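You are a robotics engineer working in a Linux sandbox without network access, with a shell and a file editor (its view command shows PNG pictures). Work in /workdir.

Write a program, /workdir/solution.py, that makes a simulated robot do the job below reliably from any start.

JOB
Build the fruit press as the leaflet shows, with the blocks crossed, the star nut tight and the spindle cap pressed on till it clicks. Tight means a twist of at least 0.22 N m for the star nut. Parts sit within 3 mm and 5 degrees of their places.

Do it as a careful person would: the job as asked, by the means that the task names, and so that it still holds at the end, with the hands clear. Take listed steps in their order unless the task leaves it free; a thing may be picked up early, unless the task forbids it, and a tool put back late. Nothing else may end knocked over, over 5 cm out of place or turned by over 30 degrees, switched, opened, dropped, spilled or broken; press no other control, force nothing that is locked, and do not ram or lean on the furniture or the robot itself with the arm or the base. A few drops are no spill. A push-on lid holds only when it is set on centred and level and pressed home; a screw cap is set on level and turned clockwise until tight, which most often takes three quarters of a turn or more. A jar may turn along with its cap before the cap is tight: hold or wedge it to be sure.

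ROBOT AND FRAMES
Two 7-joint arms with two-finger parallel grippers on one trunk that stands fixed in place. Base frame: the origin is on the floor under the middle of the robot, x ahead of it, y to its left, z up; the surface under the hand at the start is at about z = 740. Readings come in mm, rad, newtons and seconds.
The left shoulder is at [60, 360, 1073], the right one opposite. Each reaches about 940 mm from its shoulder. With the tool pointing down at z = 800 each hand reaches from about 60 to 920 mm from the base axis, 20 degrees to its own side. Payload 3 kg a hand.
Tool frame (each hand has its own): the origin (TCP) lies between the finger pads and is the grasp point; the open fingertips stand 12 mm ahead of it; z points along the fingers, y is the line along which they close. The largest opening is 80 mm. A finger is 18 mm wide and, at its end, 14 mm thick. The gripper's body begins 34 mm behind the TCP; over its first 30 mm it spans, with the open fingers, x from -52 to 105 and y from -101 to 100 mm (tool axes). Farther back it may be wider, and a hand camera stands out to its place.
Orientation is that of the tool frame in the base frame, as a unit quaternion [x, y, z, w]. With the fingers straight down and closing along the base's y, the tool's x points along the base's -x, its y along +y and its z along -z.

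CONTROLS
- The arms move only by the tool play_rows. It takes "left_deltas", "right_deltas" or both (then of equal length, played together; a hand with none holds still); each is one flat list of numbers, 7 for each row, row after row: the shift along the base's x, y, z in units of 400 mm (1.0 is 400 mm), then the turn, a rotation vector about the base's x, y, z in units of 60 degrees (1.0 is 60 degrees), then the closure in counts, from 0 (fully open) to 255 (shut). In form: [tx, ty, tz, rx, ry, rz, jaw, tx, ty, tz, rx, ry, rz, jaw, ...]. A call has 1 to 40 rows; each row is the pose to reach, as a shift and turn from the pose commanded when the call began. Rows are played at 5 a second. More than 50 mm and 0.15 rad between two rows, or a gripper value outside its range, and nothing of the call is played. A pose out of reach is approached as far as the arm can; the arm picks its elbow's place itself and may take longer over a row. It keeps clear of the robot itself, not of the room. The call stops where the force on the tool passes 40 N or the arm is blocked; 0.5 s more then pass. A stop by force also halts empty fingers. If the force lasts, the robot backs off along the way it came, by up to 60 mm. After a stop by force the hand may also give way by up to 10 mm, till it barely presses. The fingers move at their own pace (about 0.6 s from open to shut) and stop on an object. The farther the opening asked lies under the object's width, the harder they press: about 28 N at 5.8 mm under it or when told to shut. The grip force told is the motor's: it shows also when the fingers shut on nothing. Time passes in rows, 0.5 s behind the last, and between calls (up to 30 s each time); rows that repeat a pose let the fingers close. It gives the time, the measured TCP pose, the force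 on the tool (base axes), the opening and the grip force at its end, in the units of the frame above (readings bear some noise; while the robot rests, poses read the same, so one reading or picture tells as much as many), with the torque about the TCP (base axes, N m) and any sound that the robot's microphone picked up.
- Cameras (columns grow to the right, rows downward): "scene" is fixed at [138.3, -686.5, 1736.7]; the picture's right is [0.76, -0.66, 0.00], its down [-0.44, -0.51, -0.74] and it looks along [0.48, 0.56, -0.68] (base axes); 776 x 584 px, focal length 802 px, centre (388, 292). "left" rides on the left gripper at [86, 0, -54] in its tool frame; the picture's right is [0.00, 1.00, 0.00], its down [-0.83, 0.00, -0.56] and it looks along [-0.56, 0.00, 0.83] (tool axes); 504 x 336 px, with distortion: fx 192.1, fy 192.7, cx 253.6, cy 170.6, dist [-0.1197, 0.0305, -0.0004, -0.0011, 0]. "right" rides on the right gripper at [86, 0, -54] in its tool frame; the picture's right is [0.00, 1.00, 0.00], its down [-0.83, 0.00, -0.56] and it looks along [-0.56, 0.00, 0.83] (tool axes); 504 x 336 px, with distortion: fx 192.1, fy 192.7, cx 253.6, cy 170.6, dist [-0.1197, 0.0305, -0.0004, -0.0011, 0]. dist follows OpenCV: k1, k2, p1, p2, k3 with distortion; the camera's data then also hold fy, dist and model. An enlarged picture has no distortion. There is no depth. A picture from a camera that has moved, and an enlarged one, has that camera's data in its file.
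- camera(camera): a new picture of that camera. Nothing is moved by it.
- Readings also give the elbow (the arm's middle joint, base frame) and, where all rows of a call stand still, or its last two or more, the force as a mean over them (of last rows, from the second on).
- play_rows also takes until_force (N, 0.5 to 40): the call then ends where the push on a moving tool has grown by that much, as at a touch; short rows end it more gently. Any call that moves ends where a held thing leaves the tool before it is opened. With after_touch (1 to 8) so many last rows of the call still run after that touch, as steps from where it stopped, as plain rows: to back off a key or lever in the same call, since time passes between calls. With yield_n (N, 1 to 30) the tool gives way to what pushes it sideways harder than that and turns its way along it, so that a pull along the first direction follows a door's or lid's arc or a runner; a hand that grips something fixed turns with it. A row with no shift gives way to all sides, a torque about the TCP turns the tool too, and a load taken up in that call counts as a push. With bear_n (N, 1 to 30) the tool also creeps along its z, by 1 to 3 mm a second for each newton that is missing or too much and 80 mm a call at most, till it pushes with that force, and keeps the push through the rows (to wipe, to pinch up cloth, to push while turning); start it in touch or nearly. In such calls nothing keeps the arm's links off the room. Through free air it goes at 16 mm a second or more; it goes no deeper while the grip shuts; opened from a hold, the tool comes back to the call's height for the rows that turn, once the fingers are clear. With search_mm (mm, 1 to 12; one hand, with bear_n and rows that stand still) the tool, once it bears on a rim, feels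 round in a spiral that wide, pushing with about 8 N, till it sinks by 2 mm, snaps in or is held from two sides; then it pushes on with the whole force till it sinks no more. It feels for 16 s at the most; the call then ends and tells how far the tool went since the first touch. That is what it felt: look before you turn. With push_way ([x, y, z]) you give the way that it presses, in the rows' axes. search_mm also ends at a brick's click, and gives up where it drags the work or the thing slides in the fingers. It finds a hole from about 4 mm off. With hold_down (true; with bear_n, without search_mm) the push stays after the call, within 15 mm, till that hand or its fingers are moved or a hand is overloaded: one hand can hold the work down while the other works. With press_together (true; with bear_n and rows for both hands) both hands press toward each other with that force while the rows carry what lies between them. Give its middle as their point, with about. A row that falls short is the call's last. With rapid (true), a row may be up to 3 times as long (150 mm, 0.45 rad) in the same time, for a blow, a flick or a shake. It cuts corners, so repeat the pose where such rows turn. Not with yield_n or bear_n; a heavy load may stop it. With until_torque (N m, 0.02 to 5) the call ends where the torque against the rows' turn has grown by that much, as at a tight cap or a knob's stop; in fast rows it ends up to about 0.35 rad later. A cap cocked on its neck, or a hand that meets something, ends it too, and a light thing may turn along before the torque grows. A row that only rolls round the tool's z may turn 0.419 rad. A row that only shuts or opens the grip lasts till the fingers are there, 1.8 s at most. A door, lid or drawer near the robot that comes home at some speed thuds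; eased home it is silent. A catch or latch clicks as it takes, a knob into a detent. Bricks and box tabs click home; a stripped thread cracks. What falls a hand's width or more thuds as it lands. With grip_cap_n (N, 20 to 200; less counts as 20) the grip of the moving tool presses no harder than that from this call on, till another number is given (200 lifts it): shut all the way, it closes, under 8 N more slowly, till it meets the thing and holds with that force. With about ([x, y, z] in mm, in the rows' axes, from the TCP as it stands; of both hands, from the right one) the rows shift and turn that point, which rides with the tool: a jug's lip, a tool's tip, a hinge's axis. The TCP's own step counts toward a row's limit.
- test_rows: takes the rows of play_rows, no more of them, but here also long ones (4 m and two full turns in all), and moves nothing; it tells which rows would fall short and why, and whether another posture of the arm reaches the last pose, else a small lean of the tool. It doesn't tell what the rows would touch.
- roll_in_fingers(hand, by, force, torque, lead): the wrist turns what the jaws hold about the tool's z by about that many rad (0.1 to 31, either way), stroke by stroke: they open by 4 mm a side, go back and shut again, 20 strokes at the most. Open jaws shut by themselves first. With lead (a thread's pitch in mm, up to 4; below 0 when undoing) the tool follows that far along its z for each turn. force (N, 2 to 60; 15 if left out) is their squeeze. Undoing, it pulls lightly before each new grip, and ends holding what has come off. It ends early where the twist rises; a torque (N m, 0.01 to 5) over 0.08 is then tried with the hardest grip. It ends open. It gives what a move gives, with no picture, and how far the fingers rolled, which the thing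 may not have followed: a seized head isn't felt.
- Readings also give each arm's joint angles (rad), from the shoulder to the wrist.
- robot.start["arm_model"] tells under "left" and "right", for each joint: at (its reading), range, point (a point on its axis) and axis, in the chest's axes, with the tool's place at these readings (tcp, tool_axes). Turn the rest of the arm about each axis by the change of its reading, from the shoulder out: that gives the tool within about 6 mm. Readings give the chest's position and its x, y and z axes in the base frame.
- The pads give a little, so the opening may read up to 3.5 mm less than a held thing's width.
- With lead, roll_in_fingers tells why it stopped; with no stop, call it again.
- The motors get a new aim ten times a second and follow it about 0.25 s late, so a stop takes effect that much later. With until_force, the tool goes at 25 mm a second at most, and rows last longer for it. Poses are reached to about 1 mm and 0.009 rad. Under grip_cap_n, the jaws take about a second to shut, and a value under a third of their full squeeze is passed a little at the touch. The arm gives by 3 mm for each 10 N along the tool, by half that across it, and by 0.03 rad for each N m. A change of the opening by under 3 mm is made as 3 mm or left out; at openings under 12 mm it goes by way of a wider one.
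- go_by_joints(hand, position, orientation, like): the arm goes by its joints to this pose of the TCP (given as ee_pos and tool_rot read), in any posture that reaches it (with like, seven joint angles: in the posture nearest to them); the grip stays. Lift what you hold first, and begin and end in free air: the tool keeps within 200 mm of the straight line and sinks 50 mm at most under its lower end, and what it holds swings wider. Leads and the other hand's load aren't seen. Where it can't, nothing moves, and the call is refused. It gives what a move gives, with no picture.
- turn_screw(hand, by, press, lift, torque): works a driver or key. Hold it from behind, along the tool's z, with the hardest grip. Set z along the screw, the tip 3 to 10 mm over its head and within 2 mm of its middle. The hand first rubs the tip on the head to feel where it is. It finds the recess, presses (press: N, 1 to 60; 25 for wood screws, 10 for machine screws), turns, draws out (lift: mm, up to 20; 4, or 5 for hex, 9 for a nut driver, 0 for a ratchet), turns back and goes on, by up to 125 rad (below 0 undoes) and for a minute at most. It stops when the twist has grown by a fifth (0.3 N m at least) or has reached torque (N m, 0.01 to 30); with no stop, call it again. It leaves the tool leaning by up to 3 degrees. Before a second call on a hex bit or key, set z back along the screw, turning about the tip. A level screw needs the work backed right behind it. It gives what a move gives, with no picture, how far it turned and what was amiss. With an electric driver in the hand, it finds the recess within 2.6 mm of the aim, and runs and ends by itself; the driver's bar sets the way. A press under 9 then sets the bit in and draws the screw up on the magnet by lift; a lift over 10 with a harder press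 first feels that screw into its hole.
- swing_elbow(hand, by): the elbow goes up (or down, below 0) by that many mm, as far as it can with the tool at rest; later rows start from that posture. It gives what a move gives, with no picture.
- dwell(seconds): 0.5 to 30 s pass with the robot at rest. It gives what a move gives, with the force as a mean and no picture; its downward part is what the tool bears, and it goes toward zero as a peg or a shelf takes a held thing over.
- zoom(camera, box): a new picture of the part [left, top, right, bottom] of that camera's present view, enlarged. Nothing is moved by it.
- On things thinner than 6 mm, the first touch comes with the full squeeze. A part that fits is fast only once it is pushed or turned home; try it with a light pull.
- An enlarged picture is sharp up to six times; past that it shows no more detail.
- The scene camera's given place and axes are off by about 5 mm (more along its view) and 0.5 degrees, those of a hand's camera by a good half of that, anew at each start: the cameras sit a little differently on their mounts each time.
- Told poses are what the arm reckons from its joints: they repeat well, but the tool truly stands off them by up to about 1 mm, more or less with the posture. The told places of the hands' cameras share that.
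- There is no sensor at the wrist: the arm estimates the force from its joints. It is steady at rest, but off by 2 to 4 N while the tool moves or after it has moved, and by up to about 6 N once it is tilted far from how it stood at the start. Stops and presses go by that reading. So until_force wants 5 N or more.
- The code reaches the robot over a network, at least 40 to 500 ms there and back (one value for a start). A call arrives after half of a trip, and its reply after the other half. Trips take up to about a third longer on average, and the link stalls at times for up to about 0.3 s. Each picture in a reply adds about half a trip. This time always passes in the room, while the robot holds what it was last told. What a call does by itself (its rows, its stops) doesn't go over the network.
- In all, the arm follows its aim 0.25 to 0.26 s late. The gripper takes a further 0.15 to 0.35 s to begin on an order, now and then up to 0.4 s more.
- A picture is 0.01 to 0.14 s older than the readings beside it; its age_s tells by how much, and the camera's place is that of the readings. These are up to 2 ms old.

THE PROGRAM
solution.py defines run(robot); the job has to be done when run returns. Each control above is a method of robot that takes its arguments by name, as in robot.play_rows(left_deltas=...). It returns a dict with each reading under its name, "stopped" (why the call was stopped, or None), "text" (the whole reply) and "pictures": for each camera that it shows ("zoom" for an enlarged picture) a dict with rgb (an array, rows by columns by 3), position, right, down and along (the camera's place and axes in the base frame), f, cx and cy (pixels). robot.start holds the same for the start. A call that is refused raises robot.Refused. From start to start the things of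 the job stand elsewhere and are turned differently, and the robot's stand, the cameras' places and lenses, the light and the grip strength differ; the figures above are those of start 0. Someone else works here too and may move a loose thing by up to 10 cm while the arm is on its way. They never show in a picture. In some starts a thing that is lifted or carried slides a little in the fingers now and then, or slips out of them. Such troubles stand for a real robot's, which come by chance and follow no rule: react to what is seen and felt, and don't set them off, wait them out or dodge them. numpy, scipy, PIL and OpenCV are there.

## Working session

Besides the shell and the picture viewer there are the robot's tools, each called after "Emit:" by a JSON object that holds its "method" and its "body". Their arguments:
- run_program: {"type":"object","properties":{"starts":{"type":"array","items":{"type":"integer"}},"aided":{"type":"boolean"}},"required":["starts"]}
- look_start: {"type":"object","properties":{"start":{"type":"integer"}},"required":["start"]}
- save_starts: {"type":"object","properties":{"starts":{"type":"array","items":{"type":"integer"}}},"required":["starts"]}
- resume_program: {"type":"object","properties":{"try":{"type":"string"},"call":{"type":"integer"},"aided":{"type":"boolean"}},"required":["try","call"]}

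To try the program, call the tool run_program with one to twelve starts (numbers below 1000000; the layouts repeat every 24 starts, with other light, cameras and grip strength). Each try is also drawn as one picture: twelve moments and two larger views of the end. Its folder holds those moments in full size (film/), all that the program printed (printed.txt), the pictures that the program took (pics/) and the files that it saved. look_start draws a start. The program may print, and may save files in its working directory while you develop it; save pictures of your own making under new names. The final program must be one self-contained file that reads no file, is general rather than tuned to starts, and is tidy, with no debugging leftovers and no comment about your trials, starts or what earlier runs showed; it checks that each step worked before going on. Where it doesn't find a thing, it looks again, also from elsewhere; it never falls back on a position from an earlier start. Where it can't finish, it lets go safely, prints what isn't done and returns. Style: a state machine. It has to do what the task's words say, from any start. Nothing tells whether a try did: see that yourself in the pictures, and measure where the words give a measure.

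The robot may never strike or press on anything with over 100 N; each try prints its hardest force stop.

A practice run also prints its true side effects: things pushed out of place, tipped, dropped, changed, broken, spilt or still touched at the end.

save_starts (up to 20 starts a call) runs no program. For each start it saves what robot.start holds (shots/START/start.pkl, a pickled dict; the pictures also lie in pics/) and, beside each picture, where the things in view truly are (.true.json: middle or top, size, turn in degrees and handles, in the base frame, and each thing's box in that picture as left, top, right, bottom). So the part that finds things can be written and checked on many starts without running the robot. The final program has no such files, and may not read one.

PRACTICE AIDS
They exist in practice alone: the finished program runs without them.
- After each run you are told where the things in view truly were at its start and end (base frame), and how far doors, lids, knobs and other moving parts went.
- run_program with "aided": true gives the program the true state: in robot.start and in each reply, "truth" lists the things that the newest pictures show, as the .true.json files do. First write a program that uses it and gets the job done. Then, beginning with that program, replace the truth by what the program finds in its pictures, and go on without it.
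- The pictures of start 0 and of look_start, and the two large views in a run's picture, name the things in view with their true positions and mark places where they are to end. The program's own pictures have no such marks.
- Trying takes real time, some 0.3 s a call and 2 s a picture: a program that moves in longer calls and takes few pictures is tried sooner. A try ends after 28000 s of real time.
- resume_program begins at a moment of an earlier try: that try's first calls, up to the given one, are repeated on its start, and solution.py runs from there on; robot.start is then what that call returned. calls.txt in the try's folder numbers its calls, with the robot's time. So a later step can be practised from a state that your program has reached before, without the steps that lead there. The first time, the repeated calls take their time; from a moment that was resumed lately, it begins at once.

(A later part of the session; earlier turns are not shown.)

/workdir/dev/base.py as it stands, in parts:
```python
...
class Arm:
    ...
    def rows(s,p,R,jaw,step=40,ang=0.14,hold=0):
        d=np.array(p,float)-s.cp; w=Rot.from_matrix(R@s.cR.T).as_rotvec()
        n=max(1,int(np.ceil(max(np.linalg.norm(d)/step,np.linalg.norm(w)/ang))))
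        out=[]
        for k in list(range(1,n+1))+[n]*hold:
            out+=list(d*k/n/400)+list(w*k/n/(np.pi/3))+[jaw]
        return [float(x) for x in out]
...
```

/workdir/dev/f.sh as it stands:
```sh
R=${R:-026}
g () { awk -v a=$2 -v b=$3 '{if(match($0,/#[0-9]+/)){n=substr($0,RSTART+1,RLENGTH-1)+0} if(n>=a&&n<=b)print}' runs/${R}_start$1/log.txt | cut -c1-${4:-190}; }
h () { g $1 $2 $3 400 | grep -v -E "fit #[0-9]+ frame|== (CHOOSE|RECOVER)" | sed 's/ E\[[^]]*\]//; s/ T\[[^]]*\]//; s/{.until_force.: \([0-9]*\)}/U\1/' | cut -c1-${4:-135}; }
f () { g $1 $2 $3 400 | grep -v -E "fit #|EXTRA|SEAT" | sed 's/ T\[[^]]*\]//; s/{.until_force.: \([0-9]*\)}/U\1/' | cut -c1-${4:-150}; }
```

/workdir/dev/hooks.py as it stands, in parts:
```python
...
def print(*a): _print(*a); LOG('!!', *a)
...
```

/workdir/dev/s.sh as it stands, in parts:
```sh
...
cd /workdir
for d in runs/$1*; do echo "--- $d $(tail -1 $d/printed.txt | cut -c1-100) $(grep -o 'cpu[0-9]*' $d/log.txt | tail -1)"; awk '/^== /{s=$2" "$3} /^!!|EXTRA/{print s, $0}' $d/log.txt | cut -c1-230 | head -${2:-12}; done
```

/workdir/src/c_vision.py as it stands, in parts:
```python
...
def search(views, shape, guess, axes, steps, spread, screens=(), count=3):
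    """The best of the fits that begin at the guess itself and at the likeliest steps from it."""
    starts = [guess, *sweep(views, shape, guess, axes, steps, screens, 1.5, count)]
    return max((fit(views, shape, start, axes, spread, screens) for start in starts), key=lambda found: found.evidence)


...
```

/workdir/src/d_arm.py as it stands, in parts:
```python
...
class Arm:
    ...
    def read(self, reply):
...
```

```bash
cd /workdir; R=027; . dev/f.sh; grep -n -E "^!!" runs/027_start15/log.txt | head -12 | cut -c1-200; grep -E "^== " runs/027_start15/log.txt | head -24 | cut -c1-170
```

```text
150:!! insert: the drain plate doesn't go in
160:!! GAUGED (0.0 0.0 0.0|0.0 -0.0 0.0) step 0
190:!! insert: the drain plate doesn't go in
200:!! GAUGED (0.0 0.0 0.0|0.0 -0.0 0.0) step 0
232:!! insert: the drain plate doesn't go in
290:!! insert: the drain plate doesn't go in
301:!! GAUGED (0.6 0.4 -0.4|0.4 0.9 0.3) step 0
332:!! insert: the drain plate doesn't go in
343:!! GAUGED (0.0 0.0 0.0|0.0 -0.0 -0.0) step 0
356:!! SLID? 232 drain plate 23.4 23.7
365:!! GAUGED (-5.1 -0.0 6.9|-0.0 -0.7 -0.0) step 0
397:!! insert: the drain plate doesn't go in
== SURVEY #0 t0 cpu0
== CHOOSE #16 t28 cpu15
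== CALIBRATE #18 t48 cpu15
== CHOOSE #33 t90 cpu39
== PICK #33 t90 cpu39 frame left grip 2 (729.7 89.7 740.3|-0.0 0.0 -98.0) -> (626.0 49.7 740.3|-0.0 0.0 -98.0) cost 1.3
== SLIDE #45 t114 cpu42
== CHOOSE #49 t126 cpu44
== CALIBRATE #52 t133 cpu44
== CHOOSE #68 t170 cpu63
== PICK #68 t170 cpu63 drain plate right grip 0 (806.7 -107.8 742.0|0.0 0.0 165.0) -> (0.0 0.0 59.5|0.0 0.0 -120.0) cost 0.8
== INSERT #82 t196 cpu64
== RECOVER #104 t231 cpu64
== GAUGE #105 t233 cpu64
== CHOOSE #109 t238 cpu65
== INSERT #109 t238 cpu65
== RECOVER #130 t274 cpu65
== GAUGE #131 t276 cpu65
== CHOOSE #135 t280 cpu66
== INSERT #135 t280 cpu66
== RECOVER #157 t318 cpu66
== CHOOSE #158 t320 cpu66
== SET_DOWN #158 t320 cpu66
== CHOOSE #166 t334 cpu67
== PICK #166 t334 cpu67 drain plate right grip 0 (802.8 -109.3 744.1|0.0 -0.0 -180.0) -> (0.0 0.0 59.5|0.0 -0.0 -105.0) cost 0.8
```

```bash
cd /workdir; R=027; . dev/f.sh; h 15 68 110 170; grep -E "mount" runs/027_start*/log.txt | cut -c1-150
```

```text
   mount (1.4 2.3 -5.4|-0.3 0.2 -0.3) frame (628.4 56.0 740.3|-0.0 0.0 -96.9)
== PICK #68 t170 cpu63 drain plate right grip 0 (806.7 -107.8 742.0|0.0 0.0 165.0) -> (0.0 0.0 59.5|0.0 0.0 -120.0) cost 0.8
  #69 t178 r rows 8  -> [672.8, 12.1, 981.7] F[-0.1, 0.4, 3.2] w35.2 g0  
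  #70 t180 r rows 8  -> [720.6, -31.7, 970.6] F[0.0, 1.2, 4.3] w35.2 g0  
  #71 t182 r rows 7  -> [760.8, -69.7, 961.9] F[-0.9, 0.8, 4.1] w35.2 g0  
  #72 t184 r rows 7  -> [803.1, -108.4, 952.7] F[2.3, 1.7, 4.6] w35.2 g0  
  #73 t186 r rows 5  -> [802.0, -107.3, 822.7] F[2.8, 0.1, 3.0] w35.2 g0  
    fit #74 drain 0.26/160 (806.8 -107.4 741.5|0.0 -0.0 165.0)
    fit #74 drain 0.89/158 (801.9 -109.4 743.8|-0.0 0.0 165.0)
    fit #74 drain 0.91/158 (801.8 -109.4 743.8|-0.0 0.0 165.0)
  #75 t188 r rows 3  -> [798.2, -110.5, 783.1] F[1.1, 0.5, 3.0] w35.2 g0  
    fit #76 drain 0.87/157 (801.6 -109.4 744.3|-0.0 0.0 165.0)
  #77 t190 r rows 2  -> [797.2, -110.3, 782.8] F[2.0, 2.5, 2.3] w35.2 g0  
  #78 t191 r rows 6 U8 -> [798.0, -109.2, 765.9] F[2.5, 2.3, 6.2] w35.2 g0  
    fit #79 drain 0.90/149 (801.9 -109.3 744.4|-0.0 0.0 165.0)
  #80 t193 r rows 2  -> [798.1, -109.3, 764.9] F[0.6, 0.1, 3.7] w35.2 g0  
  #81 t195 r rows 3  -> [798.3, -109.4, 765.1] F[1.9, 0.0, 4.3] w24.3 g37  
  #82 t196 r rows 5  -> [797.8, -109.8, 791.1] F[2.3, -0.3, -0.1] w24.3 g36  
== INSERT #82 t196 cpu64
  #83 t198 r rows 6  -> [797.6, -109.9, 970.7] F[0.2, 2.7, 2.2] w24.3 g36  
  #84 t201 r rows 7  -> [625.2, 56.3, 975.2] F[0.0, 1.2, 3.2] w24.3 g36  
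    fit #85 drain 0.90/129 (628.1 55.9 954.9|-0.5 0.1 143.1) d [ 0.  -0.4 -0.1] [ 0.1  0.7 -0. ]
    fit #85 drain 0.89/129 (628.1 55.9 954.8|-0.8 0.2 143.0) d [ 0.1 -0.5 -0.2] [ 0.1  0.9 -0. ]
    fit #85 drain 0.89/129 (628.1 55.9 954.8|-0.8 0.2 143.0) d [ 0.1 -0.5 -0.2] [ 0.1  0.9 -0. ]
    fit #85 drain 0.93/120 (628.2 55.9 954.7|-1.0 0.3 143.1) d [ 0.1 -0.5 -0.3] [0.2 1.1 0. ]
    fit #85 drain 0.72/137 (626.3 57.5 952.9|6.5 -2.8 142.9) d [-1.8  1.1 -2. ] [-0.3 -5.1 -0. ]
  #86 t202 r rows 2  -> [619.4, 52.3, 974.9] F[0.6, 0.5, 2.2] w24.3 g36  
  #87 t204 r rows 7 U9 -> [619.2, 52.3, 949.4] F[0.1, 1.1, 4.6] w24.3 g36  
  #89 t206 r rows 2  -> [620.5, 53.6, 949.6] F[1.9, -0.6, 1.0] w24.3 g36  
  #90 t207 r rows 2  -> [621.0, 54.7, 948.4] F[0.0, 0.3, 3.5] w24.3 g36  
  #91 t208 r rows 2  -> [620.6, 53.7, 949.4] F[0.3, 0.9, 3.5] w24.3 g36  
  #92 t211 r rows 10 U9 -> [620.4, 54.8, 947.1] F[-0.9, 1.2, 3.6] w24.3 g36 row 9 (right hand): the force on the tool changed by as muc 
  #93 t212 r rows 3  -> [620.8, 52.8, 950.3] F[-0.3, 1.3, 2.1] w24.3 g36  
  #94 t214 r rows 9 U12 -> [621.4, 55.8, 947.1] F[-1.2, -1.8, 11.8] w24.3 g36  
  #95 t216 r rows 34 U10 -> [621.3, 56.1, 946.6] F[-0.1, 0.4, 4.3] w24.3 g35 row 3 (right hand): the force on the tool changed by as muc 
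  #96 t217 r rows 3  -> [620.5, 53.8, 949.7] F[1.0, -0.1, 0.8] w24.3 g36  
  #97 t220 r rows 8 U12 -> [620.3, 53.3, 947.0] F[0.2, -0.5, 10.4] w24.3 g36  
  #98 t221 r rows 34 U10 -> [620.8, 53.4, 946.4] F[-0.4, -0.7, 3.7] w24.3 g36 row 3 (right hand): the force on the tool changed by as muc 
  #99 t222 r rows 3  -> [619.5, 53.5, 949.7] F[2.0, 0.4, 2.2] w24.3 g36  
  #100 t225 r rows 8 U12 -> [619.3, 55.5, 946.3] F[-0.1, -1.1, 12.6] w24.3 g36  
  #101 t226 r rows 34 U10 -> [619.0, 56.4, 946.1] F[-0.1, 0.5, 3.4] w24.3 g36 row 3 (right hand): the force on the tool changed by as muc 
  #102 t228 r rows 3  -> [621.2, 52.7, 948.6] F[2.1, 1.3, 3.1] w24.3 g36  
  #103 t230 r rows 8 U12 -> [621.6, 54.1, 946.5] F[-2.2, -2.0, 12.3] w24.3 g36  
  #104 t231 r rows 34 U10 -> [622.0, 54.1, 946.2] F[0.6, 2.5, 2.5] w24.3 g36 row 4 (right hand): the force on the tool changed by as muc 
!! insert: the drain plate doesn't go in
  #105 t233 r rows 6  -> [621.5, 54.0, 1009.9] F[-0.3, 1.1, 1.4] w24.3 g36  
== GAUGE #105 t233 cpu64
  #106 t235 r rows 6  -> [538.5, -121.8, 999.9] F[1.0, 1.0, 0.8] w24.3 g36  
  #107 t238 l rows 9  -> [542.5, 170.6, 1143.4] F[-1.5, -0.6, -0.3] w25.3 g0  
    fit #108 drain 0.33/70 (541.1 -120.6 979.2|-4.5 -0.2 -179.9)
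    fit #108 drain 0.80/64 (539.4 -120.7 980.8|4.7 -0.5 179.9)
    fit #109 drain 0.90/128 (541.2 -120.7 980.3|4.3 -0.0 179.9)
    fit #108 drain 0.85/65 (539.3 -120.8 981.0|5.4 -0.3 179.9)
!! GAUGED (0.0 0.0 0.0|0.0 -0.0 0.0) step 0
== INSERT #109 t238 cpu65
  #110 t241 l rows 9  -> [429.9, 420.4, 1060.3] F[-1.1, -0.6, 0.7] w25.3 g0  
runs/027_start12/log.txt:   mount (4.3 2.8 -5.8|-0.1 0.3 0.2) frame (736.0 -43.5 739.8|0.0 0.0 -105.5)
runs/027_start12/log.txt:   mount (0.7 -0.2 -5.8|0.4 -0.2 0.1) frame (619.5 -50.7 740.5|-0.0 0.0 -105.6)
runs/027_start13/log.txt:   mount (2.4 1.2 -2.6|-0.3 0.4 -0.2) frame (742.1 14.1 740.6|0.0 0.0 -88.6)
runs/027_start13/log.txt:   mount (1.3 -2.9 -0.3|-0.1 0.3 -0.5) frame (635.2 24.7 740.7|0.0 0.0 -88.6)
runs/027_start14/log.txt:   mount (2.2 0.4 -1.0|0.1 -0.0 -0.1) frame (756.4 -50.4 740.4|-0.0 -0.0 -112.1)
runs/027_start14/log.txt:   mount (-1.0 0.6 -4.5|0.0 -0.3 0.7) frame (698.4 -17.7 739.6|-0.0 -0.0 -109.4)
runs/027_start14/log.txt:  #741 t1344 r rows 40 {'until_torque': 0.3} -> [647.7, -47.5, 912.5] F[2.5, 3.0, 0.0] T[0.04, -0.41, 0.24] w35.5 g25 E[ 199 
runs/027_start14/log.txt:  #764 t1378 r rows 40 {'until_torque': 0.3} -> [647.5, -47.3, 911.8] F[2.3, 0.9, -0.7] T[0.11, -0.17, 0.01] w35.5 g25 E[ 270
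runs/027_start15/log.txt:   mount (-0.2 -1.9 -3.0|0.2 0.4 0.1) frame (729.7 89.7 740.3|-0.0 0.0 -98.0)
runs/027_start15/log.txt:   mount (1.4 2.3 -5.4|-0.3 0.2 -0.3) frame (628.4 56.0 740.3|-0.0 0.0 -96.9)
runs/027_start16/log.txt:   mount (-1.3 0.1 -6.6|-0.2 0.2 -0.4) frame (733.4 -44.7 740.0|0.0 0.0 -82.4)
runs/027_start16/log.txt:   mount (0.6 -1.5 1.6|-0.1 -0.1 0.5) frame (636.4 -86.5 740.1|-0.0 0.0 -82.9)
runs/027_start16/log.txt:  #712 t1237 l rows 40 {'until_torque': 0.3} -> [635.8, -85.9, 912.9] F[-0.8, 1.9, 2.8] T[-0.39, -0.31, -0.26] w35.1 g32 E[ 2
runs/027_start17/log.txt:   mount (-1.2 -0.5 -6.0|-0.2 -0.0 0.5) frame (757.3 100.3 739.6|0.0 -0.0 -87.8)
runs/027_start17/log.txt:   mount (0.8 2.6 -6.5|-0.1 0.1 -0.2) frame (632.1 74.4 740.0|0.0 0.0 -88.5)
runs/027_start17/log.txt:  #671 t1316 r rows 40 {'until_torque': 0.3} -> [632.5, 74.9, 914.6] F[4.7, 3.3, -0.8] T[-0.15, 0.03, 0.27] w35.6 g23 E[ 247 
runs/027_start17/log.txt:  #708 t1418 r rows 40 {'until_torque': 0.3} -> [632.3, 74.9, 911.8] F[1.2, 0.4, -0.7] T[0.29, 0.07, 0.01] w35.6 g24 E[ 223 -
runs/027_start18/log.txt:   mount (2.2 -1.6 -0.5|-0.1 -0.1 0.7) frame (759.9 111.4 740.1|-0.0 -0.0 -90.7)
runs/027_start18/log.txt:   mount (-1.3 0.3 2.6|-0.1 -0.2 0.1) frame (632.3 64.7 739.9|-0.0 -0.0 -91.6)
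runs/027_start18/log.txt:  #682 t1209 r rows 40 {'until_torque': 0.3} -> [632.3, 64.8, 913.8] F[4.7, 0.5, -0.9] T[0.12, 0.45, 0.08] w35.4 g26 E[ 232 -
runs/027_start18/log.txt:  #707 t1256 l rows 40 {'until_torque': 0.3} -> [632.4, 65.1, 913.3] F[-1.2, -0.3, 3.2] T[-0.19, 0.01, -0.28] w35.4 g25 E[ 29
runs/027_start19/log.txt:   mount (1.3 2.0 -5.9|-0.1 0.2 0.4) frame (741.7 10.6 741.2|0.0 0.0 -107.1)
runs/027_start19/log.txt:   mount (1.5 2.6 -3.3|0.4 0.1 -0.3) frame (648.5 -8.1 741.4|0.0 0.0 -106.1)
runs/027_start20/log.txt:   mount (-0.1 3.5 -5.7|-0.2 -0.3 0.2) frame (749.8 55.0 741.0|-0.0 -0.0 -92.3)
runs/027_start20/log.txt:   mount (1.6 3.4 -3.8|0.2 -0.1 -0.1) frame (643.3 23.1 740.7|0.0 -0.0 -92.3)
runs/027_start20/log.txt:  #664 t1299 r rows 40 {'until_torque': 0.3} -> [643.4, 23.4, 913.4] F[-0.3, 0.6, 1.0] T[-0.06, 0.23, 0.0] w35.3 g22 E[ 209 -
runs/027_start21/log.txt:   mount (1.0 -1.6 -5.1|-0.2 -0.3 -0.2) frame (758.9 48.9 740.1|0.0 -0.0 -88.4)
runs/027_start21/log.txt:   mount (-1.7 -0.1 -8.5|-0.2 -0.2 0.3) frame (629.2 65.4 740.0|0.0 -0.0 -87.1)
runs/027_start21/log.txt:  #841 t1489 r rows 40 {'until_torque': 0.3} -> [629.3, 64.3, 912.4] F[2.0, 0.3, -0.4] T[0.34, -0.03, -0.14] w35.1 g40 E[ 275
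runs/027_start22/log.txt:   mount (-2.4 -1.1 -2.0|-0.3 -0.0 -0.3) frame (746.2 80.6 739.0|0.0 0.0 -80.0)
runs/027_start22/log.txt:   mount (1.6 -1.0 -4.6|0.2 0.0 0.0) frame (642.1 63.3 740.4|0.0 0.0 -79.3)
runs/027_start23/log.txt:   mount (2.2 -1.4 -1.6|-0.0 0.5 -0.1) frame (752.1 16.4 740.2|-0.0 0.0 -101.2)
runs/027_start23/log.txt:   mount (1.7 -2.3 0.4|0.3 -0.1 -0.2) frame (643.5 0.6 739.1|-0.0 0.0 -99.9)
runs/027_start23/log.txt:  #749 t1507 r rows 40 {'until_torque': 0.3} -> [643.3, 0.9, 911.5] F[2.1, 0.8, 1.4] T[0.08, -0.05, -0.22] w35.6 g21 E[ 261 -
```

```bash
cd /workdir; R=027; . dev/f.sh; g 15 83 135 | grep -E "fit #[0-9]+ frame"; ls runs/027_start15/ov | head -60 | tr '\n' ' '
```

```text
    fit #85 frame 0.88/25 (627.1 55.9 740.6|-0.0 0.0 -95.8)
    fit #85 frame 0.81/42 (627.2 52.2 740.3|-0.0 0.0 -102.8)
    fit #88 frame 0.69/64 (621.9 52.1 738.9|-0.0 0.0 -101.1)
    fit #88 frame 0.77/61 (623.9 53.9 739.1|-0.0 0.0 -97.2)
    fit #113 frame 0.91/22 (623.2 54.4 739.4|-0.0 0.0 -99.2)
    fit #113 frame 1.00/22 (622.7 54.2 742.0|-0.0 0.0 -104.2)
    fit #116 frame 0.75/57 (622.8 54.6 741.6|-0.0 0.0 -102.8)
0007.pkl 0009.pkl 0014.pkl 0016.pkl 0021.jpg 0021.pkl 0023.jpg 0023.pkl 0026.jpg 0026.pkl 0029.jpg 0029.pkl 0031.jpg 0031.pkl 0033.jpg 0033.pkl 0038.jpg 0038.pkl 0040.jpg 0040.pkl 0043.jpg 0043.pkl 0049.jpg 0049.pkl 0056.jpg 0056.pkl 0058.jpg 0058.pkl 0061.jpg 0061.pkl 0064.jpg 0064.pkl 0066.jpg 0066.pkl 0068.jpg 0068.pkl 0074.jpg 0074.pkl 0076.jpg 0076.pkl 0079.jpg 0079.pkl 0085.jpg 0085.pkl 0088.jpg 0088.pkl 0108.jpg 0108.pkl 0109.jpg 0109.pkl 0113.jpg 0113.pkl 0116.jpg 0116.pkl 0134.jpg 0134.pkl 0135.jpg 0135.pkl 0139.jpg 0139.pkl 
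```

View /workdir/runs/027_start15/ov/0085.jpg

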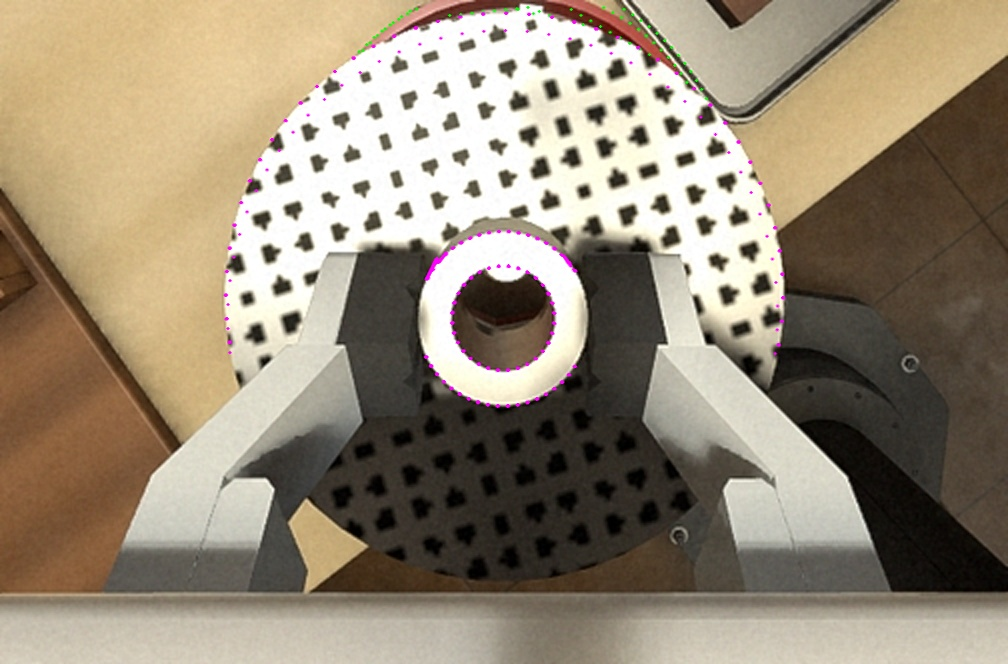

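```bash
cd /workdir; R=027; . dev/f.sh; grep -E "^== |^!!" runs/027_start15/log.txt | sed -n '30,140p' | grep -v -E "CHOOSE|RECOVER" | cut -c1-150 | awk '{printf "%s | ", substr($0,1,130)} END{print ""}' | sed 's/cpu[0-9]*//g'
```

```text
== INSERT #174 t344  | !! insert: the drain plate doesn't go in | == GAUGE #198 t382  | !! GAUGED (0.6 0.4 -0.4|0.4 0.9 0.3) step 0 | == INSERT #202 t387  | !! insert: the drain plate doesn't go in | == GAUGE #224 t424  | !! GAUGED (0.0 0.0 0.0|0.0 -0.0 -0.0) step 0 | == INSERT #228 t428  | !! SLID? 232 drain plate 23.4 23.7 | == GAUGE #232 t435  | !! GAUGED (-5.1 -0.0 6.9|-0.0 -0.7 -0.0) step 0 | == INSERT #236 t440  | !! insert: the drain plate doesn't go in | == SET_DOWN #259 t479  | !! SLID? 262 drain plate 23.7 23.4 | == GAUGE #262 t484  | !! GAUGED (0.0 -0.0 0.0|0.0 -0.0 -0.0) step None | == SET_DOWN #267 t490  | !! SLID? 272 drain plate 23.7 23.7 | == GAUGE #272 t499  | !! GAUGED (0.0 -0.0 0.0|0.0 -0.0 -0.0) step None | == SET_DOWN #277 t506  | == PICK #285 t522  drain plate right grip 0 (802.7 -109.5 743.9|0.0 0.0 -180.0) -> (0.0 -0.0 59.5|0.0 0.0 -120.0) cost 0.8 | == INSERT #293 t532  | !! insert: the drain plate doesn't go in | == GAUGE #317 t571  | !! GAUGED (0.0 0.0 0.0|0.0 -0.0 0.0) step 0 | == INSERT #321 t576  | !! insert: the drain plate doesn't go in | == GAUGE #344 t615  | !! GAUGED (0.0 0.0 0.0|0.0 -0.0 0.0) step 0 | == INSERT #348 t620  | !! insert: the drain plate doesn't go in | == SET_DOWN #370 t659  | == PICK #377 t672  drain plate right grip 0 (802.4 -109.1 744.2|0.0 0.0 -180.0) -> (0.0 0.0 59.5|-0.0 -0.0 -105.0) cost 0.8 | == INSERT #385 t682  | !! insert: the drain plate doesn't go in | == GAUGE #407 t719  | !! GAUGED (3.5 0.4 -14.6|0.1 26.0 0.0) step None | == SET_DOWN #411 t724  | !! SLID? 415 drain plate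 23.7 23.7 | == GAUGE #415 t731  | !! GAUGED (0.0 0.0 -0.0|-0.0 0.0 0.0) step None | == SET_DOWN #420 t739  | !! SLID? 424 drain plate 23.7 23.7 | == GAUGE #424 t746  | !! GAUGED (0.0 0.0 -0.0|-0.0 0.0 0.0) step None | == SET_DOWN #429 t754  | !! set_down: the drain plate has not come to stand | == GAUGE #435 t770  | !! GAUGED (0.0 0.0 -0.0|-0.0 0.0 0.0) step None | == SET_DOWN #439 t775  | !! set_down: the drain plate has not come to stand | == SET_DOWN #445 t790  | !! SLID? 448 drain plate 23.7 23.7 | == GAUGE #448 t794  | !! GAUGED (0.0 0.0 -0.0|-0.0 0.0 0.0) step None | == SET_DOWN #453 t801  | !! set_down: the drain plate has not come to stand | == SET_DOWN #460 t817  | !! SLID? 463 drain plate 23.7 23.7 | == GAUGE #463 t821  | !! GAUGED (0.0 0.0 -0.0|-0.0 0.0 0.0) step None | == SET_DOWN #468 t828  | !! set_down: the drain plate has not come to stand | == SET_DOWN #475 t844  | !! SLID? 478 drain plate 23.7 23.7 | == GAUGE #478 t848  | !! GAUGED (0.0 0.0 -0.0|-0.0 0.0 0.0) step None | == SET_DOWN #483 t855  | !! set_down: the drain plate doesn't show where it was | == EXAMINE #495 t877  | == PICK #503 t888  drain plate right grip 0 (799.4 -108.6 744.2|-0.0 0.2 162.4) -> (0.0 0.0 59.5|0.0 0.0 -105.0) cost 0.8 | == INSERT #514 t908  | !! insert: the drain plate doesn't go in | 
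```

```bash
cd /workdir; R=027; . dev/f.sh; h 15 228 236 150;  h 15 404 412 150; cat > dev/v6.py <<'E'
import cv2,numpy as np,sys
r=sys.argv[1];ims=[cv2.resize(cv2.imread('/workdir/runs/%s/ov/%04d.jpg'%(r,int(n))),(756,504)) for n in sys.argv[2:]]
c=2 if len(ims)<=4 else 3
if c==3: ims=[cv2.resize(i,(600,400),interpolation=cv2.INTER_AREA) for i in ims]
while len(ims)%c: ims.append(ims[0]*0)
cv2.imwrite('/workdir/dev/m.png',np.vstack([np.hstack(ims[i:i+c]) for i in range(0,len(ims),c)]))
E
python dev/v6.py 027_start15 235 236 410 411
```

```text
    fit #228 drain 0.86/125 (542.9 -119.4 976.7|2.8 -0.5 179.9)
    fit #228 drain 0.89/129 (542.8 -119.3 976.0|2.5 -0.9 179.9)
!! GAUGED (0.0 0.0 0.0|0.0 -0.0 -0.0) step 0
== INSERT #228 t428 cpu69
  #229 t432 l rows 9  -> [430.2, 420.0, 1060.1] F[-0.7, -0.7, 0.3] w25.3 g0  
  #230 swing_elbow {'hand': 'left', 'by': 10.922559151844803} [-32.1, 401.9, 1382.9]  ['t: 433.0']
  #231 t435 r rows 7  -> [617.0, 53.5, 980.3] F[2.7, -1.2, 2.2] w23.4 g36  
    fit #232 drain 0.30/117 (620.2 52.7 959.6|0.6 -0.2 138.8) d [ 0.  0. -0.] [ 0.  -0.3  0. ]
    fit #232 drain 0.32/117 (620.2 52.8 959.8|1.2 -0.4 138.8) d [0.  0.1 0.2] [ 0.1 -0.8  0. ]
    fit #232 drain 0.87/136 (620.3 52.6 950.9|-0.0 0.3 138.9) d [ 0.  -0.1 -8.8] [0.2 0.3 0. ]
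    fit #232 drain 0.88/138 (620.2 52.7 951.1|0.6 -0.0 138.8) d [-0.  -0.  -8.5] [ 0.2 -0.3  0. ]
    fit #232 drain 0.79/131 (620.9 51.9 951.4|-2.9 1.8 138.8) d [ 0.6 -0.8 -8.3] [0.6 2.8 0.1]
!! SLID? 232 drain plate 23.4 23.7
== GAUGE #232 t435 cpu70
  #233 t438 r rows 7  -> [538.8, -121.3, 1000.1] F[2.6, 0.6, 0.7] w23.4 g36  
  #234 t440 l rows 9  -> [542.8, 171.0, 1142.6] F[-1.4, -1.4, -0.1] w25.3 g0  
    fit #235 drain 0.26/68 (543.0 -120.0 979.4|3.2 -0.3 179.5)
    fit #235 drain 0.64/70 (540.3 -120.0 971.1|3.7 -0.7 179.5)
    fit #236 drain 0.29/115 (541.7 -119.6 979.1|3.3 -0.5 179.5)
    fit #236 drain 0.45/128 (541.4 -119.8 971.6|4.5 -0.5 179.5)
    fit #236 drain 0.91/139 (542.3 -120.1 970.5|4.3 -0.4 179.5)
!! GAUGED (-5.1 -0.0 6.9|-0.0 -0.7 -0.0) step 0
== INSERT #236 t440 cpu70
  #404 t713 r rows 3  -> [611.3, 64.8, 948.0] F[1.9, -0.1, 2.4] w23.7 g36  
  #405 t715 r rows 9 U12 -> [612.9, 64.1, 944.2] F[-1.4, -0.6, 12.3] w23.7 g36  
  #406 t717 r rows 29 U10 -> [612.3, 64.8, 938.6] F[-0.5, 0.7, 3.4] w23.7 g36 row 5 (right hand): the force on the tool changed by as muc 
!! insert: the drain plate doesn't go in
  #407 t719 r rows 6  -> [613.1, 64.2, 1011.4] F[1.6, 1.1, 2.5] w23.7 g36  
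== GAUGE #407 t719 cpu78
  #408 t721 r rows 7  -> [538.4, -121.6, 1000.2] F[1.9, 1.2, 1.8] w23.7 g36  
  #409 t724 l rows 9  -> [543.2, 171.5, 1142.0] F[-1.6, -0.2, 0.6] w25.3 g0  
    fit #410 drain 0.19/70 (542.4 -120.1 979.2|4.7 0.4 179.4)
    fit #411 drain 0.16/124 (541.9 -119.9 978.8|4.7 0.2 179.4)
    fit #410 drain 0.40/78 (539.3 -120.1 993.3|-36.4 0.1 175.8)
    fit #410 drain 0.44/77 (537.0 -120.2 996.9|-35.9 0.1 176.0)
    fit #411 drain 0.16/111 (536.1 -120.3 995.6|-35.9 0.0 176.0)
    fit #411 drain 0.21/126 (545.0 -120.4 996.6|-35.9 0.1 176.0)
!! GAUGED (3.5 0.4 -14.6|0.1 26.0 0.0) step None
== SET_DOWN #411 t724 cpu78
  #412 t727 l rows 9  -> [429.9, 420.8, 1060.2] F[-1.0, -0.7, 0.2] w25.3 g0  
```

View /workdir/dev/m.png

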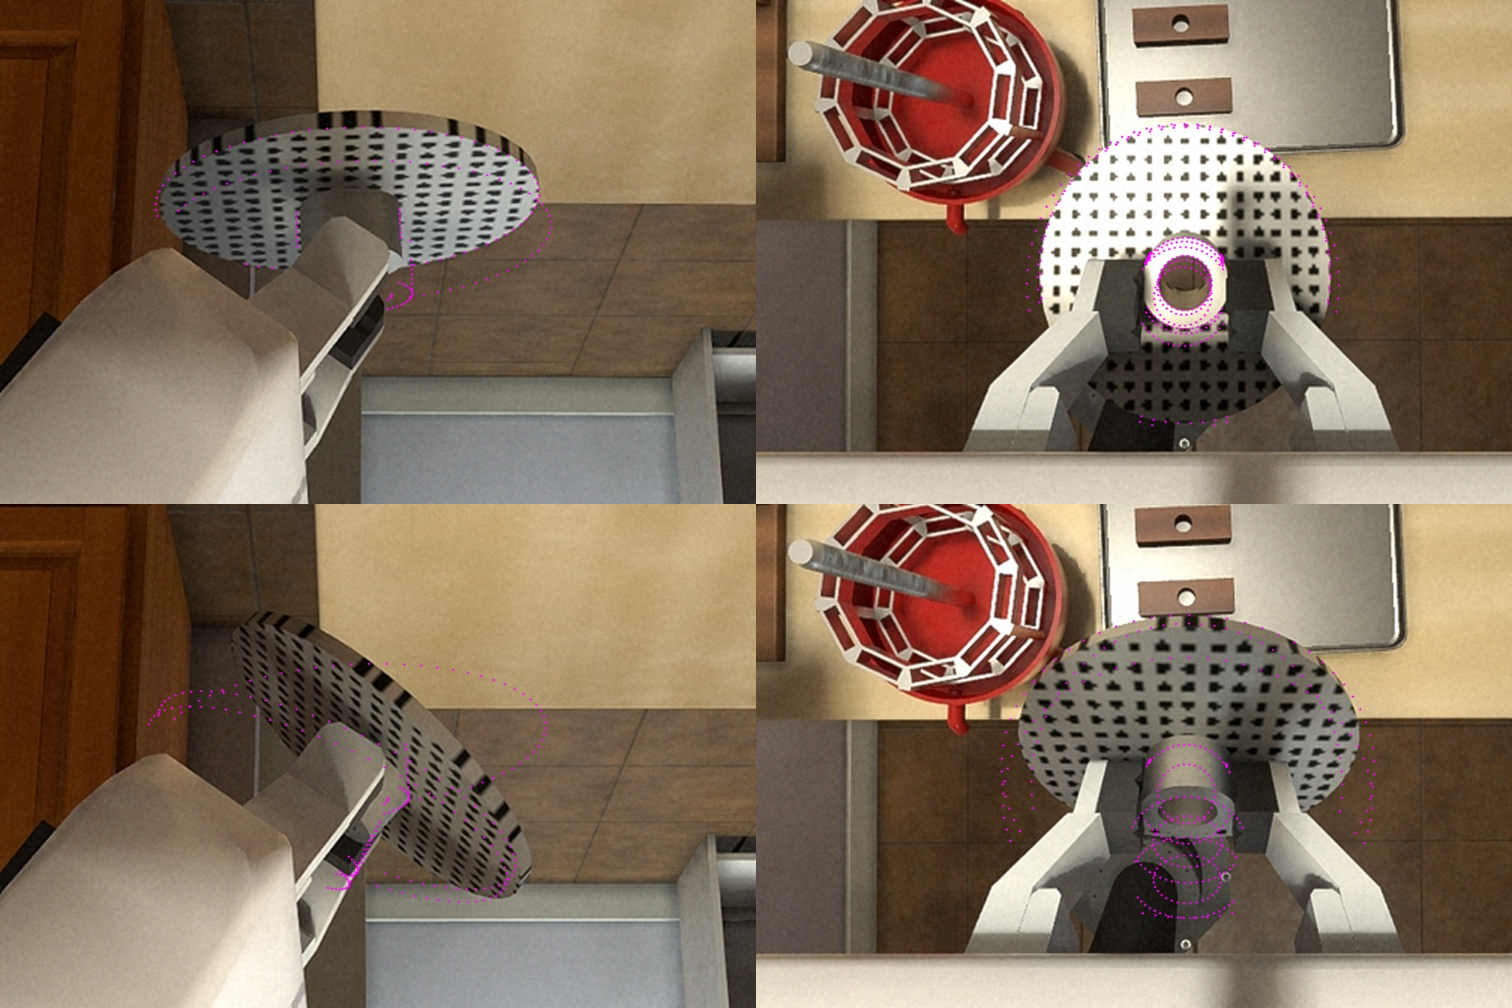

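```bash
cd /workdir; R=027; . dev/f.sh; for s in 19 16 14; do n=$(grep -B3 "left the tool" runs/027_start$s/log.txt | grep -o "^  #[0-9]*" | tail -1 | tr -d ' #'); echo "-- $s $n"; grep -E "^== PICK" runs/027_start$s/log.txt | awk -v n=$n '{split($3,a,"#"); if(a[2]<n) l=$0} END{print l}'; f $s $((n-4)) $((n+2)) 170; done
```

```text
-- 19 182
== PICK #144 t279 cpu77 half plate right grip 0 (726.9 -329.1 742.0|-0.0 0.0 -90.1) -> (0.0 0.0 63.5|0.0 -0.0 180.0) cost 2.0
!! GAUGED (-0.2 0.3 3.6|0.1 -0.9 -0.1) step 2
== CHOOSE #178 t331 cpu86
== INSERT #178 t331 cpu86
  #179 t334 l rows 9  -> [430.8, 420.0, 1060.1] F[-0.9, -0.8, 0.4] w25.2 g0 E[ -32  411 1382]  
  #180 swing_elbow {'hand': 'left', 'by': 12.80147748867293} [-32.1, 410.9, 1382.0]  ['t: 335.1']
  #181 t336 r rows 2  -> [540.1, -121.1, 1009.1] F[0.8, 0.3, -0.7] w20.8 g23 E[ 108 -330 1395]  
  #182 t338 r rows 5  -> [614.1, -17.3, 1009.5] F[0.8, -0.5, 0.0] w0.0 g18 E[ 213 -289 1353] row 4 (right hand): the held thing left the tool; the comma 
!! insert: the right arm stopped on its way: stopped in row 4 (right hand): the held thing left the tool; the commanded pose is now the measured one
== RECOVER #182 t338 cpu86
  #183 t339 r rows 3  -> [613.9, -17.2, 1009.2] F[1.5, -1.2, -0.4] w27.0 g0 E[ 213 -289 1353]  
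== SURVEY #183 t339 cpu86
  #184 t342 r rows 7  -> [522.5, -219.1, 1034.6] F[1.1, 0.0, -0.7] w27.0 g0 E[  82 -339 1398]  
-- 16 118
== PICK #105 t208 cpu53 half plate right grip 12 (808.7 -377.8 742.0|0.0 -0.0 -86.5) -> (660.0 -380.0 742.0|-0.0 -0.0 -150.0) cost 2.6
  #114 t224 r rows 3  -> [838.3, -378.5, 785.4] F[-0.8, 1.1, 0.3] w21.6 g32 E[ 367 -392 1180]  
  #115 t225 r rows 5  -> [837.8, -378.4, 810.6] F[-1.7, 1.5, -1.5] w21.6 g32 E[ 360 -393 1198]  
== SET_DOWN #115 t225 cpu59
  #116 t226 r rows 2  -> [837.8, -378.2, 828.1] F[-1.4, 2.0, -0.5] w21.6 g32 E[ 355 -393 1210]  
  #117 t228 r rows 6  -> [748.2, -394.5, 827.8] F[-0.4, 1.4, -2.1] w21.6 g32 E[ 317 -249 1240]  
  #118 t230 r rows 5  -> [676.1, -408.5, 828.2] F[-0.4, 0.9, -1.0] w0.0 g23 E[ 271 -161 1223] row 5 (right hand): the held thing left the tool; the comma 
!! set_down: the right arm stopped on its way: stopped in row 5 (right hand): the held thing left the tool; the commanded pose is now the measured one
== RECOVER #118 t230 cpu59
  #119 t231 r rows 3  -> [676.1, -408.3, 828.1] F[-0.6, 0.8, -1.2] w34.0 g0 E[ 271 -161 1223]  
  #120 t235 r rows 14  -> [675.9, -408.2, 1011.2] F[-1.4, 0.8, -2.1] w34.0 g0 E[ 196 -171 1301]  
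== SURVEY #120 t235 cpu59
-- 14 551
== PICK #540 t917 cpu140 washer left grip 2 (604.2 435.0 742.0|0.0 -0.0 -90.0) -> (0.0 -0.0 146.0|-0.0 0.0 -15.0) cost 0.0
  #547 t926 l rows 5 U8 -> [605.3, 433.7, 757.8] F[1.6, -0.3, 1.3] w44.5 g0 E[ 298  432 1285]  
  #549 t928 l rows 3  -> [605.3, 433.8, 757.7] F[1.6, -0.3, 1.2] w30.4 g25 E[ 298  432 1285]  
  #550 t929 l rows 5  -> [605.9, 433.7, 783.7] F[2.0, -1.2, -0.4] w30.4 g25 E[ 284  430 1300]  
== INSERT #550 t929 cpu141
  #551 t930 l rows 6  -> [605.5, 433.2, 897.2] F[0.4, 0.7, 1.0] w6.1 g0 E[ 220  407 1354] row 4 (left hand): the held thing left the tool; the comman 
!! insert: the left arm stopped on its way: stopped in row 4 (left hand): the held thing left the tool; the commanded pose is now the measured one
== RECOVER #551 t930 cpu141
  #552 t932 l rows 3  -> [605.3, 433.5, 897.1] F[1.5, 0.6, 0.2] w44.2 g0 E[ 220  407 1354]  
  #553 t934 l rows 9  -> [605.3, 433.6, 1009.7] F[0.4, -1.3, 0.4] w44.2 g0 E[ 165  377 1382]  
== SURVEY #553 t934 cpu141
```

```bash
cd /workdir; R=027; . dev/f.sh; grep -E "^== |^!!" runs/027_start12/log.txt | grep -B3 -A3 "blocked" | cut -c1-150 | head -40; n=$(grep -B3 "blocked" runs/027_start12/log.txt | grep -o "^  #[0-9]*" | head -3| tail -1 | tr -d ' #'); f 12 $((n-7)) $((n+6)) 170
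```

```text
== INSERT #403 t861 cpu116
== VERIFY #417 t893 cpu117
== CHOOSE #420 t897 cpu117
!! choose: the left arm stopped on its way: stopped in row 8 (left hand): the arm was blocked (forearm on something outside); the commanded pose is no
== RECOVER #424 t908 cpu117
== CHOOSE #424 t908 cpu117
!! choose: the left arm stopped on its way: stopped in row 3 (left hand): the arm was blocked; the commanded pose is now the measured one
== RECOVER #425 t910 cpu118
== CHOOSE #425 t910 cpu118
== PICK #425 t910 cpu118 block right grip 0 (628.2 -263.2 742.0|0.0 0.0 95.5) -> (-0.0 0.0 110.0|0.0 -0.0 -90.0) cost 2.0
--
!! examine: the block is not there
== RECOVER #440 t942 cpu130
== SURVEY #441 t953 cpu130
!! survey: the right arm stopped on its way: stopped in row 2 (left hand): the arm was blocked (forearm on something outside); the commanded pose is n
== RECOVER #443 t957 cpu130
== CHOOSE #443 t957 cpu130
== PICK #443 t957 cpu131 block right grip 0 (693.4 -255.8 742.0|0.0 -0.0 -84.5) -> (-0.0 0.0 110.0|0.0 -0.0 -90.0) cost 2.1
== INSERT #453 t979 cpu135
!! SLID? 460 block 29.1 29.4
== GAUGE #460 t994 cpu136
!! gauge: the left arm stopped on its way: stopped in row 2 (left hand): the arm was blocked; the commanded pose is now the measured one
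== RECOVER #462 t999 cpu136
== GAUGE #463 t1000 cpu136
!! gauge: the left arm stopped on its way: stopped in row 2 (left hand): the arm was blocked; the commanded pose is now the measured one
== RECOVER #465 t1003 cpu136
== GAUGE #466 t1004 cpu136
!! GAUGED (-0.4 0.0 1.1|0.0 -3.2 -0.0) step 13
  #416 t891 l rows 15 U9 -> [675.0, -45.3, 877.4] F[-0.7, 2.1, 1.2] w7.3 g40 E[ 264  176 1249] row 15 (left hand): the force on the tool changed by as muc 
   LETGO stave (-0.5 0.4 -0.5|-0.0 -0.2 0.3) roll 1.29 1.94 stretch 589
  #417 t893 l rows 3  -> [675.0, -45.2, 877.4] F[-0.7, 2.1, 1.1] w16.5 g0 E[ 265  176 1249]  
== VERIFY #417 t893 cpu117
  #418 t894 l rows 2  -> [674.9, -44.8, 911.5] F[-0.7, 1.8, 0.0] w16.5 g0 E[ 256  183 1266]  
  #419 t897 l rows 6  -> [675.4, -52.9, 985.6] F[-0.5, 1.0, -0.8] w16.5 g0 E[ 240  158 1255]  
== CHOOSE #420 t897 cpu117
  #421 t900 l rows 9  -> [593.8, 104.3, 1010.4] F[0.0, 0.0, -0.2] w16.5 g0 E[ 177  253 1358]  
  #422 t903 l rows 9  -> [510.9, 262.4, 1035.2] F[1.0, 0.5, 1.0] w16.5 g0 E[  96  418 1393]  
  #423 swing_elbow {'hand': 'left', 'by': 13.533970115834137} [96.1, 417.0, 1392.9]  ['t: 904.7']
  #424 t908 l rows 9  -> [448.3, 386.1, 1055.1] F[-0.6, 1.0, 0.8] w16.5 g0 E[   0  525 1348] row 8 (left hand): the arm was blocked (forearm on somethin 
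!! choose: the left arm stopped on its way: stopped in row 8 (left hand): the arm was blocked (forearm on something outside); the commanded pose is now the measured one
== RECOVER #424 t908 cpu117
== CHOOSE #424 t908 cpu117
  #425 t910 l rows 3  -> [440.1, 401.3, 1057.2] F[-0.1, 0.8, -0.7] w16.5 g0 E[ -14  535 1339] row 3 (left hand): the arm was blocked; the commanded pose  
!! choose: the left arm stopped on its way: stopped in row 3 (left hand): the arm was blocked; the commanded pose is now the measured one
== RECOVER #425 t910 cpu118
== CHOOSE #425 t910 cpu118
== PICK #425 t910 cpu118 block right grip 0 (628.2 -263.2 742.0|0.0 0.0 95.5) -> (-0.0 0.0 110.0|0.0 -0.0 -90.0) cost 2.0
  #426 t912 r rows 6  -> [540.9, -326.9, 927.3] F[0.2, -1.3, -0.9] w37.2 g0 E[ 156 -348 1385]  
  #427 t914 r rows 5  -> [628.6, -253.2, 822.4] F[-0.7, -1.7, -1.0] w37.2 g0 E[ 283 -301 1304]  
  #429 t920 r rows 3  -> [626.0, -258.0, 783.7] F[0.6, -2.4, -1.0] w37.2 g0 E[ 300 -297 1285]  
```

```bash
cd /workdir; cat > dev/e5.py <<'E'
import re,glob,sys,numpy as np
for d in sorted(glob.glob('/workdir/runs/%s*'%sys.argv[1])):
    L=open(d+'/log.txt').read();ry=int(re.search(r"'rack', \[\d+, (\d+)",L).group(1));out={'l':[],'r':[]};st=''
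    for l in L.split('\n'):
        if l.startswith('=='): st=l.split()[1]
        m=re.match(r"  #(\d+) t\d+ ([lr]) rows.*?-> \[([^\]]*)\].*E\[([^\]]*)\]",l)
        if m: out[m[2]].append((abs(int(m[4].split()[1])),int(m[1]),st[:4],[round(float(x)) for x in m[3].split(',')],m[4].split()[2]))
    print(d[-2:],'wall',ry+385,sorted(out['l'])[::-1][:3],'R',sorted(out['r'])[-1][:3])
E
python dev/e5.py 027; R=027; . dev/f.sh; g 12 403 422 200 | grep -E "l rows|swing" | sed 's/F\[[^]]*\] T\[[^]]*\]//' | cut -c1-110 | head -8
```

```text
12 wall 621 [(535, 465, 'GAUG', [448, 386, 1064], '1341'), (535, 462, 'GAUG', [447, 388, 1063], '1341'), (535, 425, 'CHOO', [440, 401, 1057], '1339')] R (405, 2, 'SURV')
13 wall 680 [(555, 54, 'CHOO', [430, 421, 1060], '1320'), (475, 600, 'LEAV', [429, 420, 1060], '1363'), (424, 585, 'SURV', [430, 420, 1061], '1379')] R (444, 168, 'CHOO')
14 wall 624 [(446, 541, 'PICK', [604, 434, 818], '1316'), (432, 549, 'PICK', [605, 434, 758], '1285'), (432, 547, 'PICK', [605, 434, 758], '1285')] R (432, 207, 'CHOO')
15 wall 777 [(447, 51, 'CHOO', [430, 420, 1060], '1373'), (412, 648, 'SURV', [594, 424, 1048], '1394'), (409, 717, 'SET_', [430, 421, 1061], '1382')] R (398, 2, 'SURV')
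16 wall 624 [(457, 450, 'CHOO', [430, 420, 1060], '1370'), (417, 411, 'INSE', [738, 341, 982], '1337'), (407, 756, 'LEAV', [430, 421, 1061], '1382')] R (551, 176, 'CHOO')
17 wall 772 [(465, 445, 'PICK', [742, 489, 827], '1252'), (464, 441, 'PICK', [741, 490, 849], '1267'), (464, 416, 'PICK', [815, 490, 850], '1224')] R (555, 718, 'CHOO')
18 wall 772 [(478, 536, 'PICK', [889, 503, 818], '1125'), (474, 538, 'PICK', [889, 506, 786], '1101'), (473, 540, 'RECO', [889, 505, 1010], '1218')] R (522, 696, 'TIGH')
19 wall 677 [(466, 208, 'SURV', [505, 424, 1047], '1372'), (424, 193, 'SURV', [430, 420, 1060], '1379'), (421, 167, 'INSE', [430, 420, 1060], '1380')] R (539, 558, 'SURV')
20 wall 726 [(483, 459, 'CHOO', [430, 421, 1059], '1360'), (473, 457, 'CHOO', [494, 328, 1042], '1379'), (455, 401, 'PICK', [820, 441, 910], '1257')] R (499, 678, 'CHOO')
21 wall 723 [(555, 248, 'CHOO', [430, 421, 1061], '1320'), (442, 565, 'PICK', [816, 438, 954], '1284'), (441, 576, 'INSE', [816, 438, 984], '1296')] R (423, 2, 'SURV')
22 wall 723 [(464, 429, 'CHOO', [430, 420, 1060], '1367'), (455, 551, 'SURV', [430, 420, 1060], '1371'), (452, 50, 'CHOO', [430, 420, 1061], '1372')] R (533, 145, 'CHOO')
23 wall 680 [(545, 499, 'SET_', [757, 281, 863], '1187'), (439, 609, 'PICK', [876, 435, 916], '1216'), (436, 610, 'PICK', [875, 435, 818], '1163')] R (422, 760, 'CHOO')
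  #403 t861 l rows 5  -> [798.9, 334.6, 853.7]  w7.3 g40 E[ 335  358 1250]  
  #404 t863 l rows 5  -> [799.3, 335.5, 983.1]  w7.3 g40 E[ 280  376 1314]  
  #405 t866 l rows 9  -> [772.7, 252.7, 982.9]  w7.3 g40 E[ 268  235 1291]  
  #406 t869 l rows 9  -> [728.2, 175.9, 982.4]  w7.3 g40 E[ 338  213 1161]  
  #407 t871 l rows 8  -> [665.1, 121.8, 983.0]  w7.3 g40 E[ 352  241 1159]  
  #408 t874 l rows 8  -> [700.1, 27.0, 982.8]  w7.3 g40 E[ 339  237 1189]  
  #409 t876 l rows 8  -> [676.8, -44.5, 983.4]  w7.3 g40 E[ 240  198 1292]  
  #410 t878 l rows 2  -> [676.4, -44.9, 959.3]  w7.3 g39 E[ 245  193 1284]  
```

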